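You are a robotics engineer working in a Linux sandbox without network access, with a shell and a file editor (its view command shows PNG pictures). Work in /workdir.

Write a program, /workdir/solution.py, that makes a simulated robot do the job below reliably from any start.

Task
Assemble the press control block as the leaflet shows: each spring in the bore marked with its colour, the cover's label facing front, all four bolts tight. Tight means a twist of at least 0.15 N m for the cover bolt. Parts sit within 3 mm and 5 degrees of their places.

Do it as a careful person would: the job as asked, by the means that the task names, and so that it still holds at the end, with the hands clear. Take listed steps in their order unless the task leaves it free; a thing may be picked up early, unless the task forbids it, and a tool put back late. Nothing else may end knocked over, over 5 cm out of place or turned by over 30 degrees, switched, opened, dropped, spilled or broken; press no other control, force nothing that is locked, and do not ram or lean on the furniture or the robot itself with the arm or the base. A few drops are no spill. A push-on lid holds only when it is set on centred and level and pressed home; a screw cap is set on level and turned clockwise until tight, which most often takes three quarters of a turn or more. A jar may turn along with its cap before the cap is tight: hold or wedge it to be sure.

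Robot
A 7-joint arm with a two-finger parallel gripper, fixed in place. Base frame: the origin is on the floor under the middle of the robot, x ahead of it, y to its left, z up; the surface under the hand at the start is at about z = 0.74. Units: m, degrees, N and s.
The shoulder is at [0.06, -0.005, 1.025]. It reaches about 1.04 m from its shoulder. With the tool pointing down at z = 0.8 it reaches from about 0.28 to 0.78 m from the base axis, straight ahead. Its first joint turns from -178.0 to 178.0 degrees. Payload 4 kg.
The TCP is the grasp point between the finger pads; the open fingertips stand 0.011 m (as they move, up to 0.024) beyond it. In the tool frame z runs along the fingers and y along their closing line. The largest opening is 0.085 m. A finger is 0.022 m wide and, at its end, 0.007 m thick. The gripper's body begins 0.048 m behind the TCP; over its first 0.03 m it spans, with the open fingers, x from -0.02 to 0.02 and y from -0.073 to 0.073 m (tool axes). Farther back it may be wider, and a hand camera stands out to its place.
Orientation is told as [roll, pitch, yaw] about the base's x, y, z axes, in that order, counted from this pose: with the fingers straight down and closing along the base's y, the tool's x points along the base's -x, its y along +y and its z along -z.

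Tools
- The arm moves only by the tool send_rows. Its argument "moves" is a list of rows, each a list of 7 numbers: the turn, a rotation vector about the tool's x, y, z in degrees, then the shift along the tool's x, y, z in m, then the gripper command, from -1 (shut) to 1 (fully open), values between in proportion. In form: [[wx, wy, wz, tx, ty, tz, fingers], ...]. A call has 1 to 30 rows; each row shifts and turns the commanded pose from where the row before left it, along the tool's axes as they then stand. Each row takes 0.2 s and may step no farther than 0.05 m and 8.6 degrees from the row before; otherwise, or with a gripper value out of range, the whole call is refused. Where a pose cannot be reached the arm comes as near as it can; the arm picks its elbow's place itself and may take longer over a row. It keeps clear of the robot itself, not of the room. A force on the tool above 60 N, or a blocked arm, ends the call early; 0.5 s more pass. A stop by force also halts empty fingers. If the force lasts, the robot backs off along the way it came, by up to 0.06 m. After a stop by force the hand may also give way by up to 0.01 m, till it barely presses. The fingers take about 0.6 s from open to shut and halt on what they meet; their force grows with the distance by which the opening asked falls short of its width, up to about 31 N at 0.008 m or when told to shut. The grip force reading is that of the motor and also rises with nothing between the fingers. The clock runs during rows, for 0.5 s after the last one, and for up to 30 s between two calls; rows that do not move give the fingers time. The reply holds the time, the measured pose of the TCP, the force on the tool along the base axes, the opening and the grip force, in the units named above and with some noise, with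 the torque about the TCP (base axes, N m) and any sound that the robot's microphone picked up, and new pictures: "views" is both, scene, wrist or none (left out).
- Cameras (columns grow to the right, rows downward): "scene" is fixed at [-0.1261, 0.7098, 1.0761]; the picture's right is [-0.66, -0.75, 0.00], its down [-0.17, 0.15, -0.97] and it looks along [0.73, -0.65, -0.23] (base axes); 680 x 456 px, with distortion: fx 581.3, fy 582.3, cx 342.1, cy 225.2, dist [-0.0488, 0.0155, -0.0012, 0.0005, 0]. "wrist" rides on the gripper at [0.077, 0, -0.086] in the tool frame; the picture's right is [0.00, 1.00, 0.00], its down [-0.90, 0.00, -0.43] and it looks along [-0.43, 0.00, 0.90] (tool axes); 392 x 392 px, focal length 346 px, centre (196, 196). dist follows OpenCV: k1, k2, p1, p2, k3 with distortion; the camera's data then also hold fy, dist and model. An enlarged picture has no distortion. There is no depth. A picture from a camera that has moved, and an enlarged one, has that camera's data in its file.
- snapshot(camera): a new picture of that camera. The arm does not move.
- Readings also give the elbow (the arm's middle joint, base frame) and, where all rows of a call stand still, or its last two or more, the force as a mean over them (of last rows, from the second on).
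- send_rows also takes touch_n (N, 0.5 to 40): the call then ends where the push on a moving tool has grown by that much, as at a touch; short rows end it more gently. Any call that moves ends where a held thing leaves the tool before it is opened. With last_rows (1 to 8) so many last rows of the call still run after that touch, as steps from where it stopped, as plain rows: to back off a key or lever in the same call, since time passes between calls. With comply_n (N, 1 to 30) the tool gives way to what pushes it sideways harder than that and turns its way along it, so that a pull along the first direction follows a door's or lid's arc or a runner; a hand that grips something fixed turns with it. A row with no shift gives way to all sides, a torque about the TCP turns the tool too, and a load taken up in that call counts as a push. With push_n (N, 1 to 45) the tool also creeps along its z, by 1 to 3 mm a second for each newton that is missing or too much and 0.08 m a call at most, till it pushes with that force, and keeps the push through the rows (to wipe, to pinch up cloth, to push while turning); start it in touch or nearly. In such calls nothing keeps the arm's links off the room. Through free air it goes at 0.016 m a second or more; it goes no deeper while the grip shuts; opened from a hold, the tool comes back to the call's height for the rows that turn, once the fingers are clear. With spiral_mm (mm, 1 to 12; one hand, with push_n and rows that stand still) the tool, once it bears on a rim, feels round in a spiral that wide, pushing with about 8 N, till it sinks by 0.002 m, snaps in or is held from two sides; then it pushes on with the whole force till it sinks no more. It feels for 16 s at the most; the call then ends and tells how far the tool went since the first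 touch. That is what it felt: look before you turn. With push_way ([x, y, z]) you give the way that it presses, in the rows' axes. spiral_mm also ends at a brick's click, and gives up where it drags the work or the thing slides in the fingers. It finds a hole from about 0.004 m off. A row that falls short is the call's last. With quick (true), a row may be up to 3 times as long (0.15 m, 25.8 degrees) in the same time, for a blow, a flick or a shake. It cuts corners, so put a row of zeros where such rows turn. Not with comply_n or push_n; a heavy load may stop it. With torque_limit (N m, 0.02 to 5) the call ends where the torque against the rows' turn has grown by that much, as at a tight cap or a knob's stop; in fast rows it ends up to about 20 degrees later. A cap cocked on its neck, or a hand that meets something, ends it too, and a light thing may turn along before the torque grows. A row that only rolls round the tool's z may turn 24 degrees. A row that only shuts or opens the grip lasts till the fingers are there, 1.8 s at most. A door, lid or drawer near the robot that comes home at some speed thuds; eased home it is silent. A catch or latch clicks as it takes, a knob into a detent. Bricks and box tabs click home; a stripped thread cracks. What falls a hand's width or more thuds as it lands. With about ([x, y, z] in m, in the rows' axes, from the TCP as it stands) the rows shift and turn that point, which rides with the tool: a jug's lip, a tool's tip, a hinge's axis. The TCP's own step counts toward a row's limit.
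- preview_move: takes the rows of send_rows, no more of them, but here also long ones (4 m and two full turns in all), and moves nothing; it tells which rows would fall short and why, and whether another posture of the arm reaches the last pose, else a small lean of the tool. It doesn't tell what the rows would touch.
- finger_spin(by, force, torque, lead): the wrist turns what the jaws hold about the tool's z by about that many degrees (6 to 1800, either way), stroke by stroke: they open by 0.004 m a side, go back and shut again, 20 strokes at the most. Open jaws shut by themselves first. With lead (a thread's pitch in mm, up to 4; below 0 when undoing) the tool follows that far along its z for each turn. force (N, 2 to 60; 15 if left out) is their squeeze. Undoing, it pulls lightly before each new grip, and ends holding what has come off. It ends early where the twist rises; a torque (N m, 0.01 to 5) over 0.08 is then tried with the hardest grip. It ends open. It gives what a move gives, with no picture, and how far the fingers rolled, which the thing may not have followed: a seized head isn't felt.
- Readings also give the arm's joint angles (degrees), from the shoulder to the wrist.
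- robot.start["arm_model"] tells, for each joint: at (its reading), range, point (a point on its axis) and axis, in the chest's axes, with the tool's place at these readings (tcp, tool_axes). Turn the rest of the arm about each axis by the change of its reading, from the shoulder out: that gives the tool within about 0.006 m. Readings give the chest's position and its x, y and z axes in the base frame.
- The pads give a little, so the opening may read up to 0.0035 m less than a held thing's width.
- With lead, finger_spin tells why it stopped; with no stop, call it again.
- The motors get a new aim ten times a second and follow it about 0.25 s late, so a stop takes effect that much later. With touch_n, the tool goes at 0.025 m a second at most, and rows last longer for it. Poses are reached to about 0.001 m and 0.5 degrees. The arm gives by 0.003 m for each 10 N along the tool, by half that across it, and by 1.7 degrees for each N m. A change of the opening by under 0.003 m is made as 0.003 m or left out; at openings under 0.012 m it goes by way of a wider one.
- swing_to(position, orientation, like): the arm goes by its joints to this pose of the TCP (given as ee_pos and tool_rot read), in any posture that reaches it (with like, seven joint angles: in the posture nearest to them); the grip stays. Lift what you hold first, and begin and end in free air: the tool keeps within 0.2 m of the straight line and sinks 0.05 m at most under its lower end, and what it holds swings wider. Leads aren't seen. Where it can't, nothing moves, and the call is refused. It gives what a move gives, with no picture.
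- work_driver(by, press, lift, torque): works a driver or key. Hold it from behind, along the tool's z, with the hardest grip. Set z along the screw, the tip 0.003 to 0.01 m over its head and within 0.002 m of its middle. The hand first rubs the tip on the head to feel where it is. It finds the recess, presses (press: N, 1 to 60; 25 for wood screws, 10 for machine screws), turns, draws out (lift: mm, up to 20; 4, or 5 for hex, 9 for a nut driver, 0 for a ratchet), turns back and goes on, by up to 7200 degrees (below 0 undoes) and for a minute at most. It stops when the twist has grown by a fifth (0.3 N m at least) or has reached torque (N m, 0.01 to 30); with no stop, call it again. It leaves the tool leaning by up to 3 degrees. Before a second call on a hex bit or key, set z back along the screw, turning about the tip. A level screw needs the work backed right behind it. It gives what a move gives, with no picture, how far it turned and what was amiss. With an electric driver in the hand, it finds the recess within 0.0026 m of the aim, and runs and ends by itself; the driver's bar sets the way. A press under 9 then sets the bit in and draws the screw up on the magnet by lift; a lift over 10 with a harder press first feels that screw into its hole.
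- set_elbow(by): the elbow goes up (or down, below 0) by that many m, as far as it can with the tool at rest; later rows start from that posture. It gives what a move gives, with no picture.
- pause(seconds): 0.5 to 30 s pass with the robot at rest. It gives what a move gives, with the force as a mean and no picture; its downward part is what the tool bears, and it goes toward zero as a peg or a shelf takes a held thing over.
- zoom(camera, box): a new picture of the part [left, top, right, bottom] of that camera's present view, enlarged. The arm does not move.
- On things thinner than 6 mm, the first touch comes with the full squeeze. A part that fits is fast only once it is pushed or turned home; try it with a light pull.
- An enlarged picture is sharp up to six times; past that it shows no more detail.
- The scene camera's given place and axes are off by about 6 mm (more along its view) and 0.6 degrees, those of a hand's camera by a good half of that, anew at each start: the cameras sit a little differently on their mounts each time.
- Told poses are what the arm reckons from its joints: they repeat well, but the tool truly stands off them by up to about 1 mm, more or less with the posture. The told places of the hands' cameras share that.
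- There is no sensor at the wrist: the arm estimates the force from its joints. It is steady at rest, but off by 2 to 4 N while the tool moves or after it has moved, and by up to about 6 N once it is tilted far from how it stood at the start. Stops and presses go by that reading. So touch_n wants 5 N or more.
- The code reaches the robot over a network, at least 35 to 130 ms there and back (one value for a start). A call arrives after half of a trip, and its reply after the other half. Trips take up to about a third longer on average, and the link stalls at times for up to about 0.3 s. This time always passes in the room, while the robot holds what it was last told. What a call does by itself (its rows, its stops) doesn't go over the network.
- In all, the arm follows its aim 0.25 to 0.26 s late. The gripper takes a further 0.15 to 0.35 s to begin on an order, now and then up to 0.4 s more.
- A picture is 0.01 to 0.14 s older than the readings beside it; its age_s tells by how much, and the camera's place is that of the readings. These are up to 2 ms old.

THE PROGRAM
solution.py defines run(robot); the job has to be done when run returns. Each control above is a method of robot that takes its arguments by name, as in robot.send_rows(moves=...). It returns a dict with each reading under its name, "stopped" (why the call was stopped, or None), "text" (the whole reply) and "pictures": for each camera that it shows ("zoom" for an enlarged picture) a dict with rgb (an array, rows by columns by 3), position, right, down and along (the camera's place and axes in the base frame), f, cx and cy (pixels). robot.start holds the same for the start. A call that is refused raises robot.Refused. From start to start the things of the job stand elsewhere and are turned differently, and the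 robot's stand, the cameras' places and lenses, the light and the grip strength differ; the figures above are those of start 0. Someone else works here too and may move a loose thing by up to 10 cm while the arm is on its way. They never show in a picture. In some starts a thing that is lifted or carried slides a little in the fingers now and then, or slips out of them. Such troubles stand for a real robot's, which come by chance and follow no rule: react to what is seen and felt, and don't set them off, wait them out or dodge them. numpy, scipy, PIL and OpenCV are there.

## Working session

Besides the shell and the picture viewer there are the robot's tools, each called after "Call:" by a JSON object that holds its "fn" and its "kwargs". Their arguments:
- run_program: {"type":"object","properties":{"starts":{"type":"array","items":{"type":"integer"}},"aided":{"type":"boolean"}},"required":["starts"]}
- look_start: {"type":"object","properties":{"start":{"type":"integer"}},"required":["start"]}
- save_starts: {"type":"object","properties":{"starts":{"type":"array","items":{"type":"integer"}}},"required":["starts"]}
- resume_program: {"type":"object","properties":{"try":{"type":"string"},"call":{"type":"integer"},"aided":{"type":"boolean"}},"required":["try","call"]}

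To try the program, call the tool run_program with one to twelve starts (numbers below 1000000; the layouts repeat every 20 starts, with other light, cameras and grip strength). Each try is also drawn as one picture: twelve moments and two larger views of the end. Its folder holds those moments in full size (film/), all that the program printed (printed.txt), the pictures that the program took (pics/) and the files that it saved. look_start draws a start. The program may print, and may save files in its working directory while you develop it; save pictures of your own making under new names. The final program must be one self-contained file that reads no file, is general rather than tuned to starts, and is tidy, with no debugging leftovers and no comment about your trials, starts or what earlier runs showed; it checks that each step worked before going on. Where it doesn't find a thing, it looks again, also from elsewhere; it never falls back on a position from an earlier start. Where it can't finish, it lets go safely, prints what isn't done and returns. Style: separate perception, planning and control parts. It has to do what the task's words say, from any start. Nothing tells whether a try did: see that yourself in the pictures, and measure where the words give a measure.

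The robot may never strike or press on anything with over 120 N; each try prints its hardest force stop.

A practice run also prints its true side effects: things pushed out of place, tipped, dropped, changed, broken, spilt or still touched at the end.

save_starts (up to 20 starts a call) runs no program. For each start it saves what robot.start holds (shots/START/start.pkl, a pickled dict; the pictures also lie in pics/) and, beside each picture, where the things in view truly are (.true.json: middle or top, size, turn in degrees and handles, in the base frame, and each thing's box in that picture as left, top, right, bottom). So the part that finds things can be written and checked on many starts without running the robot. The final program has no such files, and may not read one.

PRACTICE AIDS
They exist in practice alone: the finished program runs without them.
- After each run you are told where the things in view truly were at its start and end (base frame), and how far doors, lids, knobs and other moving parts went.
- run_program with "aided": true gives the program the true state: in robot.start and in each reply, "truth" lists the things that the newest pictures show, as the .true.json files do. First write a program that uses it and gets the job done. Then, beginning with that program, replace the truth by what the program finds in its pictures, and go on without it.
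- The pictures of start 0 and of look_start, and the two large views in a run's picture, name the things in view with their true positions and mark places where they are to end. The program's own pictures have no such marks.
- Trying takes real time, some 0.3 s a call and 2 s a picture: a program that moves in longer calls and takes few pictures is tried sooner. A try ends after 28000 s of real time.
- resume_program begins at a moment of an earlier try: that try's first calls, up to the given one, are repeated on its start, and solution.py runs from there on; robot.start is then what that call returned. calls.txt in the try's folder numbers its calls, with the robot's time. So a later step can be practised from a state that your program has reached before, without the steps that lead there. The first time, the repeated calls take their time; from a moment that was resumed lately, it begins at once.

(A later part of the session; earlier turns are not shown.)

Call:
{"fn": "run_program", "kwargs": {"starts": [21,22,23,24,25,26,27,28], "aided": true}}

```text
start 21: the program ran to its end; ended at 608 s after 477 calls; force stops 0; side effects: none; picture: runs/046_start21/film.png
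truly, at the start (base frame, m): valve cage middle [0.397, 0.27, 0.767], turned 119.0 degrees; hollow poppet middle [0.44, 0.363, 0.767], turned 18.0 degrees; green poppet spring middle [0.659, 0.174, 0.759], turned -38.0 degrees; valve cage middle [0.469, 0.131, 0.767], turned 98.0 degrees; hollow poppet middle [0.493, 0.377, 0.767], turned -101.0 degrees; red poppet spring middle [0.605, 0.327, 0.766], turned -90.0 degrees; valve cage middle [0.537, 0.235, 0.767], turned -142.0 degrees; hollow poppet middle [0.84, 0.381, 0.767], turned -127.0 degrees; blue poppet spring middle [0.605, 0.281, 0.766], turned -90.0 degrees; dowel pin middle [0.458, -0.204, 0.755], turned 56.0 degrees; dowel pin middle [0.585, -0.078, 0.755], turned -1.0 degrees; brass orifice middle [0.558, -0.424, 0.752], turned 96.0 degrees; blue control cover middle [0.553, -0.216, 0.756], turned -82.0 degrees; cover bolt middle [0.625, -0.26, 0.771], turned -90.0 degrees; cover bolt middle [0.625, -0.302, 0.771], turned -90.0 degrees; cover bolt middle [0.625, -0.344, 0.771], turned -90.0 degrees
truly, at the end (base frame, m): valve cage middle [0.395, 0.27, 0.767], turned 114.0 degrees; hollow poppet middle [0.44, 0.363, 0.767], turned 18.0 degrees; green poppet spring middle [0.659, 0.174, 0.759], turned -38.0 degrees; valve cage middle [0.592, 0.108, 0.81], turned 107.0 degrees; hollow poppet middle [0.493, 0.377, 0.767], turned -101.0 degrees; red poppet spring middle [0.605, 0.327, 0.766], turned -90.0 degrees; valve cage middle [0.531, 0.235, 0.767], turned -137.0 degrees; hollow poppet middle [0.84, 0.381, 0.767], turned -127.0 degrees; blue poppet spring middle [0.605, 0.281, 0.766], turned -90.0 degrees; dowel pin middle [0.458, -0.204, 0.755], turned 56.0 degrees; dowel pin middle [0.585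, -0.078, 0.755], turned -1.0 degrees; brass orifice middle [0.558, -0.424, 0.752], turned 96.0 degrees; blue control cover middle [0.553, -0.216, 0.756], turned -82.0 degrees; cover bolt middle [0.625, -0.26, 0.771], turned -90.0 degrees; cover bolt middle [0.625, -0.302, 0.771], turned -90.0 degrees; cover bolt middle [0.625, -0.344, 0.771], turned -90.0 degrees
cage in the green bore: let go on purpose
cage in the green bore: the arm falls short of its pose
cage in the green bore: it does not go into its hole
cage in the green bore: it does not go into its hole
Not done: cage in the green bore, cage in the red bore, cage in the blue bore, poppet in the green bore, poppet in the red bore, poppet in the blue bore, green spring, red spring, blue spring, orifice, dowel 1, dowel 2, cover, bolt 1, bolt 2, bolt 3, bolt 4
sim 608 real 759 pics 148

start 22: the program ran to its end; ended at 693 s after 464 calls; force stops 0; side effects: none; picture: runs/046_start22/film.png
truly, at the start (base frame, m): valve cage middle [0.662, 0.38, 0.767], turned -160.0 degrees; hollow poppet middle [0.612, 0.465, 0.767], turned 168.0 degrees; green poppet spring middle [0.504, 0.05, 0.759], turned -29.0 degrees; valve cage middle [0.692, 0.162, 0.767], turned 121.0 degrees; hollow poppet middle [0.502, 0.215, 0.767], turned -71.0 degrees; red poppet spring middle [0.605, 0.227, 0.766], turned -90.0 degrees; valve cage middle [0.452, 0.123, 0.767], turned 153.0 degrees; hollow poppet middle [0.486, -0.058, 0.767], turned 174.0 degrees; blue poppet spring middle [0.605, 0.181, 0.766], turned -90.0 degrees; dowel pin middle [0.692, -0.344, 0.755], turned -160.0 degrees; dowel pin middle [0.708, -0.425, 0.755], turned -169.0 degrees; brass orifice middle [0.467, -0.138, 0.752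], turned 141.0 degrees; blue control cover middle [0.457, -0.315, 0.756], turned -125.0 degrees; cover bolt middle [0.625, -0.36, 0.771], turned -90.0 degrees; cover bolt middle [0.625, -0.402, 0.771], turned -90.0 degrees; cover bolt middle [0.625, -0.444, 0.771], turned -90.0 degrees
truly, at the end (base frame, m): valve cage middle [0.58, -0.106, 0.779], turned 71.0 degrees; hollow poppet middle [0.58, -0.106, 0.787], turned 32.0 degrees; green poppet spring middle [0.581, 0.006, 0.803], turned -109.0 degrees; valve cage middle [0.581, 0.006, 0.779], turned -165.0 degrees; hollow poppet middle [0.58, -0.049, 0.787], turned 174.0 degrees; red poppet spring middle [0.58, -0.049, 0.803], turned 44.0 degrees; valve cage middle [0.58, -0.049, 0.779], turned 50.0 degrees; hollow poppet middle [0.581, 0.006, 0.787], turned -24.0 degrees; blue poppet spring middle [0.744, -0.158, 0.746], turned 175.0 degrees; dowel pin middle [0.692, -0.344, 0.755], turned -160.0 degrees; dowel pin middle [0.708, -0.425, 0.755], turned -169.0 degrees; brass orifice middle [0.467, -0.138, 0.752], turned 141.0 degrees; blue control cover middle [0.457, -0.315, 0.756], turned -125.0 degrees; cover bolt middle [0.625, -0.36, 0.771], turned -90.0 degrees; cover bolt middle [0.625, -0.402, 0.771], turned -90.0 degrees; cover bolt middle [0.625, -0.444, 0.771], turned -90.0 degrees
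poppet in the green bore: let go on purpose
red spring: let go on purpose
blue spring: let go on purpose
blue spring: no blue spring is seen where the fingers have room
blue spring: no blue spring is seen where the fingers have room
blue spring: no blue spring is seen where the fingers have room
Not done: blue spring, orifice, dowel 1, dowel 2, cover, bolt 1, bolt 2, bolt 3, bolt 4
sim 693 real 727 pics 131

start 23: the program ran to its end; ended at 1721 s after 1168 calls; force stops 0; side effects: none; picture: runs/046_start23/film.png
truly, at the start (base frame, m): valve cage middle [0.402, 0.187, 0.767], turned -72.0 degrees; hollow poppet middle [0.733, 0.233, 0.767], turned -101.0 degrees; green poppet spring middle [0.605, 0.235, 0.766], turned -90.0 degrees; valve cage middle [0.769, 0.317, 0.767], turned 27.0 degrees; hollow poppet middle [0.786, 0.233, 0.767], turned -49.0 degrees; red poppet spring middle [0.605, 0.327, 0.766], turned -90.0 degrees; valve cage middle [0.686, 0.146, 0.767], turned 9.0 degrees; hollow poppet middle [0.494, 0.232, 0.767], turned 70.0 degrees; blue poppet spring middle [0.605, 0.281, 0.766], turned -90.0 degrees; dowel pin middle [0.504, 0.041, 0.755], turned 61.0 degrees; dowel pin middle [0.653, -0.074, 0.755], turned -93.0 degrees; brass orifice middle [0.679, -0.065, 0.752], turned 62.0 degrees; blue control cover middle [0.438, -0.072, 0.756], turned -81.0 degrees; cover bolt middle [0.625, -0.26, 0.771], turned -90.0 degrees; cover bolt middle [0.625, -0.302, 0.771], turned -90.0 degrees; cover bolt middle [0.625, -0.344, 0.771], turned -90.0 degrees
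truly, at the end (base frame, m): blue control cover middle [0.582, 0.05, 0.812], turned -91.0 degrees; cover bolt middle [0.599, -0.033, 0.814], turned -168.0 degrees; cover bolt middle [0.566, 0.132, 0.814], turned 62.0 degrees; cover bolt middle [0.563, -0.032, 0.814], turned 36.0 degrees; cover bolt middle [0.602, 0.132, 0.814], turned 59.0 degrees; steel press block middle [0.582, 0.05, 0.768], turned -91.0 degrees; press control leaflet middle [0.899, -0.045, 0.873], turned -95.0 degrees; red hex key middle [0.535, -0.36, 0.785], turned -90.0 degrees
cage in the green bore: let go on purpose
cage in the green bore: the arm falls short of its pose
cage in the red bore: the cage is not where it was
cage in the blue bore: let go on purpose
poppet in the green bore: let go on purpose
poppet in the red bore: let go on purpose
poppet in the blue bore: let go on purpose
green spring: let go on purpose
blue spring: let go on purpose
orifice: let go on purpose
bolt 2: let go on purpose
The block is assembled.
sim 1721 real 1621 pics 319

start 24: the program ran to its end; ended at 781 s after 532 calls; force stops 0; side effects: lg spring0 on the floor; picture: runs/046_start24/film.png
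truly, at the start (base frame, m): valve cage middle [0.576, 0.399, 0.767], turned 100.0 degrees; hollow poppet middle [0.718, 0.225, 0.767], turned 0.0 degrees; green poppet spring middle [0.655, 0.285, 0.766], turned -90.0 degrees; valve cage middle [0.763, 0.167, 0.767], turned -109.0 degrees; hollow poppet middle [0.434, 0.207, 0.767], turned 50.0 degrees; red poppet spring middle [0.655, 0.377, 0.766], turned -90.0 degrees; valve cage middle [0.805, 0.391, 0.767], turned -85.0 degrees; hollow poppet middle [0.746, 0.113, 0.767], turned -20.0 degrees; blue poppet spring middle [0.655, 0.331, 0.766], turned -90.0 degrees; dowel pin middle [0.485, -0.132, 0.755], turned 161.0 degrees; dowel pin middle [0.77, -0.204, 0.755], turned -71.0 degrees; brass orifice middle [0.708, 0.12, 0.752], turned 136.0 degrees; blue control cover middle [0.602, -0.117, 0.756], turned -103.0 degrees; cover bolt middle [0.675, -0.21, 0.771], turned -90.0 degrees; cover bolt middle [0.675, -0.252, 0.771], turned -90.0 degrees; cover bolt middle [0.675, -0.294, 0.771], turned -90.0 degrees
truly, at the end (base frame, m): valve cage middle [0.63, 0.156, 0.779], turned 148.0 degrees; hollow poppet middle [0.63, 0.045, 0.787], turned 17.0 degrees; valve cage middle [0.629, 0.1, 0.779], turned -47.0 degrees; hollow poppet middle [0.63, 0.156, 0.787], turned 110.0 degrees; red poppet spring middle [0.655, 0.377, 0.766], turned -90.0 degrees; valve cage middle [0.63, 0.045, 0.779], turned -24.0 degrees; hollow poppet middle [0.63, 0.1, 0.787], turned -67.0 degrees; blue poppet spring middle [0.655, 0.331, 0.766], turned -90.0 degrees; dowel pin middle [0.485, -0.132, 0.755], turned 161.0 degrees; dowel pin middle [0.77, -0.204, 0.755], turned -71.0 degrees; brass orifice middle [0.708, 0.12,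 0.752], turned 136.0 degrees; blue control cover middle [0.602, -0.117, 0.756], turned -103.0 degrees; cover bolt middle [0.675, -0.21, 0.771], turned -90.0 degrees; cover bolt middle [0.675, -0.252, 0.771], turned -90.0 degrees; cover bolt middle [0.675, -0.294, 0.771], turned -90.0 degrees; cover bolt middle [0.675, -0.336, 0.771], turned -90.0 degrees
poppet in the green bore: it slipped out of the fingers
poppet in the green bore: the fingers did not close on it
poppet in the red bore: let go on purpose
green spring: let go on purpose
green spring: no green spring is seen where the fingers have room
green spring: no green spring is seen where the fingers have room
green spring: no green spring is seen where the fingers have room
Not done: green spring, red spring, blue spring, orifice, dowel 1, dowel 2, cover, bolt 1, bolt 2, bolt 3, bolt 4
sim 781 real 843 pics 147

start 25: the program ran to its end; ended at 2003 s after 1330 calls; force stops 0; side effects: none; picture: runs/046_start25/film.png
truly, at the start (base frame, m): valve cage middle [0.687, 0.406, 0.767], turned -149.0 degrees; hollow poppet middle [0.544, 0.595, 0.767], turned -139.0 degrees; green poppet spring middle [0.538, 0.254, 0.759], turned -110.0 degrees; valve cage middle [0.512, 0.523, 0.767], turned -61.0 degrees; hollow poppet middle [0.443, 0.126, 0.767], turned 120.0 degrees; red poppet spring middle [0.605, 0.377, 0.766], turned -90.0 degrees; valve cage middle [0.674, 0.284, 0.767], turned -93.0 degrees; hollow poppet middle [0.768, 0.463, 0.767], turned -158.0 degrees; blue poppet spring middle [0.605, 0.331, 0.766], turned -90.0 degrees; dowel pin middle [0.65, 0.002, 0.755], turned -107.0 degrees; dowel pin middle [0.613, -0.05, 0.755], turned -60.0 degrees; brass orifice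 middle [0.638, -0.377, 0.752], turned 131.0 degrees; blue control cover middle [0.438, -0.046, 0.756], turned -123.0 degrees; cover bolt middle [0.625, -0.21, 0.771], turned -90.0 degrees; cover bolt middle [0.625, -0.252, 0.771], turned -90.0 degrees; cover bolt middle [0.625, -0.294, 0.771], turned -90.0 degrees
truly, at the end (base frame, m): blue control cover middle [0.58, 0.1, 0.812], turned -90.0 degrees; cover bolt middle [0.598, 0.018, 0.814], turned -162.0 degrees; cover bolt middle [0.562, 0.182, 0.814], turned 66.0 degrees; cover bolt middle [0.562, 0.018, 0.814], turned -108.0 degrees; cover bolt middle [0.598, 0.182, 0.814], turned 153.0 degrees; steel press block middle [0.58, 0.1, 0.768], turned -90.0 degrees; press control leaflet middle [0.853, 0.14, 0.873], turned -78.0 degrees; red hex key middle [0.535, -0.31, 0.785], turned -90.0 degrees
cage in the green bore: let go on purpose
cage in the red bore: the cage is not where it was
cage in the blue bore: it slipped out of the fingers
cage in the blue bore: the fingers met something on their way down
cage in the blue bore: it slipped out of the fingers
poppet in the green bore: let go on purpose
poppet in the green bore: it slipped out of the fingers
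poppet in the red bore: let go on purpose
poppet in the blue bore: let go on purpose
poppet in the blue bore: it slipped out of the fingers
dowel 2: let go on purpose
cover: it slipped out of the fingers
bolt 1: let go on purpose
The block is assembled.
sim 2003 real 1823 pics 339

start 26: the program ran to its end; ended at 1397 s after 998 calls; force stops 0; side effects: none; picture: runs/046_start26/film.png
truly, at the start (base frame, m): valve cage middle [0.407, 0.229, 0.767], turned 117.0 degrees; hollow poppet middle [0.499, 0.453, 0.767], turned 177.0 degrees; green poppet spring middle [0.67, 0.181, 0.759], turned -107.0 degrees; valve cage middle [0.38, 0.425, 0.767], turned -97.0 degrees; hollow poppet middle [0.558, 0.258, 0.767], turned 51.0 degrees; red poppet spring middle [0.605, 0.327, 0.766], turned -90.0 degrees; valve cage middle [0.683, 0.286, 0.767], turned -138.0 degrees; hollow poppet middle [0.654, 0.517, 0.767], turned 85.0 degrees; blue poppet spring middle [0.605, 0.281, 0.766], turned -90.0 degrees; dowel pin middle [0.721, -0.32, 0.755], turned -54.0 degrees; dowel pin middle [0.67, 0.149, 0.755], turned 125.0 degrees; brass orifice middle [0.682, -0.037, 0.752], turned 113.0 degrees; blue control cover middle [0.516, -0.163, 0.756], turned 95.0 degrees; cover bolt middle [0.625, -0.26, 0.771], turned -90.0 degrees; cover bolt middle [0.625, -0.302, 0.771], turned -90.0 degrees; cover bolt middle [0.625, -0.344, 0.771], turned -90.0 degrees
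truly, at the end (base frame, m): valve cage middle [0.58, 0.106, 0.779], turned 173.0 degrees; hollow poppet middle [0.58, 0.05, 0.787], turned -146.0 degrees; green poppet spring middle [0.58, 0.106, 0.803], turned 2.0 degrees; valve cage middle [0.58, 0.05, 0.779], turned 116.0 degrees; hollow poppet middle [0.58, 0.106, 0.787], turned 113.0 degrees; red poppet spring middle [0.58, 0.05, 0.803], turned 17.0 degrees; valve cage middle [0.58, -0.006, 0.779], turned 99.0 degrees; hollow poppet middle [0.58, -0.006, 0.787], turned 63.0 degrees; blue poppet spring middle [0.58, -0.005, 0.803], turned 153.0 degrees; dowel pin middle [0.719, -0.319, 0.755], turned -54.0 degrees; dowel pin middle [0.606, 0.085, 0.811], turned 176.0 degrees; brass orifice middle [0.596, 0.022, 0.796], turned -153.0 degrees; blue control cover middle [0.516, -0.163, 0.756], turned 95.0 degrees; cover bolt middle [0.625, -0.26, 0.771], turned -90.0 degrees; cover bolt middle [0.625, -0.302, 0.771], turned -90.0 degrees; cover bolt middle [0.625, -0.344, 0.771], turned -90.0 degrees
cage in the red bore: let go on purpose
poppet in the blue bore: let go on purpose
green spring: let go on purpose
red spring: let go on purpose
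dowel 1: let go on purpose
dowel 1: it does not go into its hole
dowel 1: it does not go into its hole
dowel 1: it does not go into its hole
Not done: dowel 1, dowel 2, cover, bolt 1, bolt 2, bolt 3, bolt 4
sim 1397 real 1390 pics 252

start 27: the program ran to its end; ended at 1046 s after 759 calls; force stops 0; side effects: none; picture: runs/046_start27/film.png
truly, at the start (base frame, m): valve cage middle [0.451, 0.154, 0.767], turned 176.0 degrees; hollow poppet middle [0.445, 0.226, 0.767], turned -38.0 degrees; green poppet spring middle [0.605, 0.285, 0.766], turned -90.0 degrees; valve cage middle [0.685, 0.273, 0.767], turned 15.0 degrees; hollow poppet middle [0.692, 0.215, 0.767], turned 8.0 degrees; red poppet spring middle [0.605, 0.377, 0.766], turned -90.0 degrees; valve cage middle [0.447, 0.297, 0.767], turned 36.0 degrees; hollow poppet middle [0.674, 0.115, 0.767], turned -88.0 degrees; blue poppet spring middle [0.605, 0.331, 0.766], turned -90.0 degrees; dowel pin middle [0.476, -0.084, 0.755], turned 34.0 degrees; dowel pin middle [0.452, -0.015, 0.755], turned 103.0 degrees; brass orifice middle [0.651, -0.083, 0.752], turned -115.0 degrees; blue control cover middle [0.561, -0.128, 0.756], turned -93.0 degrees; cover bolt middle [0.625, -0.21, 0.771], turned -90.0 degrees; cover bolt middle [0.625, -0.252, 0.771], turned -90.0 degrees; cover bolt middle [0.625, -0.294, 0.771], turned -90.0 degrees
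truly, at the end (base frame, m): blue control cover middle [0.58, 0.1, 0.812], turned -90.0 degrees; cover bolt middle [0.598, 0.018, 0.814], turned -162.0 degrees; cover bolt middle [0.562, 0.182, 0.814], turned 59.0 degrees; cover bolt middle [0.562, 0.018, 0.814], turned -121.0 degrees; cover bolt middle [0.598, 0.182, 0.814], turned -174.0 degrees; steel press block middle [0.58, 0.1, 0.768], turned -90.0 degrees; press control leaflet middle [0.863, 0.235, 0.873], turned -83.0 degrees; red hex key middle [0.535, -0.31, 0.785], turned -90.0 degrees
cage in the green bore: let go on purpose
cage in the red bore: let go on purpose
poppet in the red bore: let go on purpose
dowel 2: let go on purpose
bolt 1: let go on purpose
The block is assembled.
sim 1046 real 1096 pics 187

start 28: the program ran to its end; ended at 572 s after 425 calls; force stops 0; side effects: none; picture: runs/046_start28/film.png
truly, at the start (base frame, m): valve cage middle [0.387, 0.285, 0.767], turned 139.0 degrees; hollow poppet middle [0.464, 0.42, 0.767], turned -42.0 degrees; valve cage middle [0.742, 0.383, 0.767], turned 144.0 degrees; hollow poppet middle [0.743, 0.452, 0.767], turned 40.0 degrees; red poppet spring middle [0.605, 0.427, 0.766], turned -90.0 degrees; valve cage middle [0.481, 0.24, 0.767], turned 133.0 degrees; hollow poppet middle [0.378, 0.419, 0.767], turned -22.0 degrees; blue poppet spring middle [0.605, 0.381, 0.766], turned -90.0 degrees; dowel pin middle [0.6, 0.009, 0.755], turned -46.0 degrees; dowel pin middle [0.474, -0.027, 0.755], turned 169.0 degrees; brass orifice middle [0.488, -0.082, 0.752], turned -172.0 degrees; blue control cover middle [0.559, -0.113, 0.756], turned -83.0 degrees; cover bolt middle [0.625, -0.16, 0.771], turned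 -90.0 degrees; cover bolt middle [0.625, -0.202, 0.771], turned -90.0 degrees; cover bolt middle [0.625, -0.244, 0.771], turned -90.0 degrees; cover bolt middle [0.625, -0.286, 0.771], turned -90.0 degrees
truly, at the end (base frame, m): valve cage middle [0.594, 0.17, 0.811], turned -28.0 degrees; hollow poppet middle [0.464, 0.42, 0.767], turned -42.0 degrees; green poppet spring middle [0.605, 0.335, 0.766], turned -90.0 degrees; valve cage middle [0.748, 0.389, 0.756], turned 121.0 degrees; hollow poppet middle [0.743, 0.452, 0.767], turned 40.0 degrees; red poppet spring middle [0.605, 0.427, 0.766], turned -90.0 degrees; valve cage middle [0.58, 0.207, 0.779], turned -165.0 degrees; hollow poppet middle [0.378, 0.419, 0.767], turned -22.0 degrees; blue poppet spring middle [0.605, 0.381, 0.766], turned -90.0 degrees; dowel pin middle [0.6, 0.009, 0.755], turned -46.0 degrees; dowel pin middle [0.474, -0.027, 0.755], turned 169.0 degrees; brass orifice middle [0.488, -0.082, 0.752], turned -172.0 degrees; blue control cover middle [0.559, -0.113, 0.756], turned -83.0 degrees; cover bolt middle [0.625, -0.16, 0.771], turned -90.0 degrees; cover bolt middle [0.625, -0.202, 0.771], turned -90.0 degrees; cover bolt middle [0.625, -0.244, 0.771], turned -90.0 degrees
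cage in the red bore: let go on purpose
cage in the red bore: the arm falls short of its pose
cage in the red bore: the arm falls short of its pose
cage in the red bore: it does not go into its hole
Not done: cage in the red bore, cage in the blue bore, poppet in the green bore, poppet in the red bore, poppet in the blue bore, green spring, red spring, blue spring, orifice, dowel 1, dowel 2, cover, bolt 1, bolt 2, bolt 3, bolt 4
sim 572 real 672 pics 133
```

```bash
cd /workdir; for s in 21 28; do echo == $s; sed -n '/INJECT/,$p' runs/046_start$s/trace.txt | grep -v "marks\|locate\|block moved\|standing\|ribs\|flat \|free \|insert\|HAND\|body" | cut -c1-200 | head -24; done; echo == 23; grep -B3 "short goal" runs/046_start23/trace.txt | cut -c1-200
```

```text
== 21
71 p22 INJECT [0.58  0.107 0.892] beside -42
71 p22 PRINT cage in the green bore: let go on purpose
104 p35 stock 15 [('poppet', [0.629, 0.109])] 
104 p35 lead cage best=0.44 at=[624.22, 114.79, 794.11] 
117 p38 fallen best=0.3 in_view=1.0 
117 p38 EXAM cage views=3.0 near=[624.22, 114.79, 794.11] TRUE [0.602, 0.105, 0.811] tilt=90 yaw=96.0
129 p41 fallen best=0.39 in_view=0.91 
129 p41 EXAM cage views=3.0 near=[580.26, 124.98, 823.11] mid=[602.6, 106.08, 811.61] tilt=90.0 az=7.48 TRUE [0.602, 0.105, 0.811] tilt=90 yaw=96.0
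140 p44 fallen best=0.36 in_view=0.92 
140 p44 EXAM cage views=3.0 near=[602.6, 106.08, 811.61] TRUE [0.602, 0.105, 0.811] tilt=90 yaw=96.0
152 p47 fallen best=0.41 in_view=0.9 
152 p47 EXAM cage views=3.0 near=[580.05, 74.98, 823.11] mid=[603.42, 105.61, 811.61] tilt=90.0 az=7.92 TRUE [0.602, 0.105, 0.811] tilt=90 yaw=96.0
163 p50 fallen best=0.35 in_view=0.91 
163 p50 EXAM cage views=3.0 near=[603.42, 105.61, 811.61] TRUE [0.602, 0.105, 0.811] tilt=90 yaw=96.0
176 p53 fallen best=0.24 in_view=0.95 
176 p53 EXAM cage views=3.0 near=[579.83, 24.98, 823.11] TRUE [0.602, 0.105, 0.811] tilt=90 yaw=96.0
188 p56 fallen best=0.2 in_view=0.94 
188 p56 EXAM cage views=3.0 near=[579.61, -25.02, 823.11] TRUE [0.602, 0.105, 0.811] tilt=90 yaw=96.0
194 p57 seated cage share=0.21 height=-2.5 slope=1.95 
194 p57 SEAT cage top=[580.18, 105.98, 806.11] TRUE d=[21.8, -1.0, 31.9] tilt=90 yaw=96.0
195 p58 seated cage share=0.12 height=2.09 slope=1.94 
195 p58 SEAT cage top=[579.94, 49.98, 806.11] TRUE d=[22.1, 55.0, 31.9] tilt=90 yaw=96.0
196 p59 seated cage share=0.18 height=2.43 slope=1.97 
196 p59 SEAT cage top=[579.69, -6.02, 806.11] TRUE d=[22.3, 111.0, 31.9] tilt=90 yaw=96.0
== 28
104 p25 INJECT [0.579 0.151 0.893] beside -42
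104 p25 PRINT cage in the red bore: let go on purpose
136 p38 stock 14 [] 
148 p41 fallen best=0.27 in_view=0.7 
148 p41 EXAM cage views=3.0 near=[580.34, 225.11, 822.64] TRUE [0.58, 0.206, 0.779] tilt=0 yaw=-165.0
159 p44 fallen best=0.32 in_view=0.95 
159 p44 EXAM cage views=3.0 near=[580.32, 175.11, 822.64] TRUE [0.568, 0.165, 0.811] tilt=88 yaw=-130.0
170 p47 fallen best=0.29 in_view=0.9 
170 p47 EXAM cage views=3.0 near=[580.29, 125.11, 822.64] TRUE [0.568, 0.165, 0.811] tilt=88 yaw=-130.0
182 p50 fallen best=0.21 in_view=0.93 
182 p50 EXAM cage views=3.0 near=[580.26, 75.11, 822.64] TRUE [0.568, 0.165, 0.811] tilt=88 yaw=-130.0
188 p51 seated cage share=0.21 height=3.08 slope=2.05 
188 p51 SEAT cage top=[580.3, 150.11, 805.64] TRUE d=[-12.3, 14.9, 32.4] tilt=88 yaw=-130.0
189 p52 seated cage share=0.16 height=3.28 slope=2.02 
189 p52 SEAT cage top=[580.27, 94.11, 805.64] TRUE d=[-12.3, 70.9, 32.4] tilt=88 yaw=-130.0
194 p53 plan cage in the red bore lean=18.0 roll=0.0 top=[742.21, 382.94, 793.64] 
203 p53 took width=31.2 short=0.0 
211 p54 short goal=[0.58, 0.15, 0.88] h=266.09 l=18.0 at=[0.58, 0.15, 0.88] q=[-12.7, 42.5, -31.4, 86.6, 4.0, 51.0, 73.0] 
211 p54 PRINT cage in the red bore: the arm falls short of its pose
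221 p54 set down short=0.0 
257 p67 stock 13 [('cage', [0.74, 0.38])] 
257 p67 lead cage best=0.85 at=[739.81, 380.12, 793.64] 
265 p69 EXAM cage views=2.0 near=[739.81, 380.12, 793.64] mid=[740.05, 380.56, 766.64] tilt=0.0 az=0.0 TRUE [0.74, 0.381, 0.767] tilt=0 yaw=134.0
271 p71 EXAM cage views=2.0 near=[739.81, 380.12, 793.64] TRUE [0.74, 0.381, 0.767] tilt=0 yaw=134.0
== 23
186 p51 took width=30.8 short=0.0 
192 p52 HAND cage top=[580.82, 104.8, 884.99] heading=271.44 TRUE d=[-13.2, 1.5, 4.0] tilt=43 yaw=-9.0
192 p52 marks n=1.0 shift=[2.92, 1.08, 0.0] 
196 p52 short goal=[0.58, 0.11, 0.88] h=271.44 l=0.0 at=[0.58, 0.1, 0.88] q=[-5.6, 43.5, -30.6, 81.4, 24.5, 61.9, 61.6] 
```

```bash
cd /workdir; wc -l src/*.py; ls runs | tail -20
```

```text
   370 src/a_model.py
   244 src/b_view.py
    96 src/c_block.py
   324 src/d_survey.py
   123 src/e_close.py
   201 src/e_stray.py
   100 src/f_reach.py
   526 src/g_plan.py
   164 src/h_arm.py
   523 src/i_job.py
  2671 total
043_start87
043_start91
043_start93
043_start99
044_start80
044_start83
044_start86
044_start99
045_start80
045_start83
045_start86
045_start99
046_start21
046_start22
046_start23
046_start24
046_start25
046_start26
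046_start27
046_start28
```

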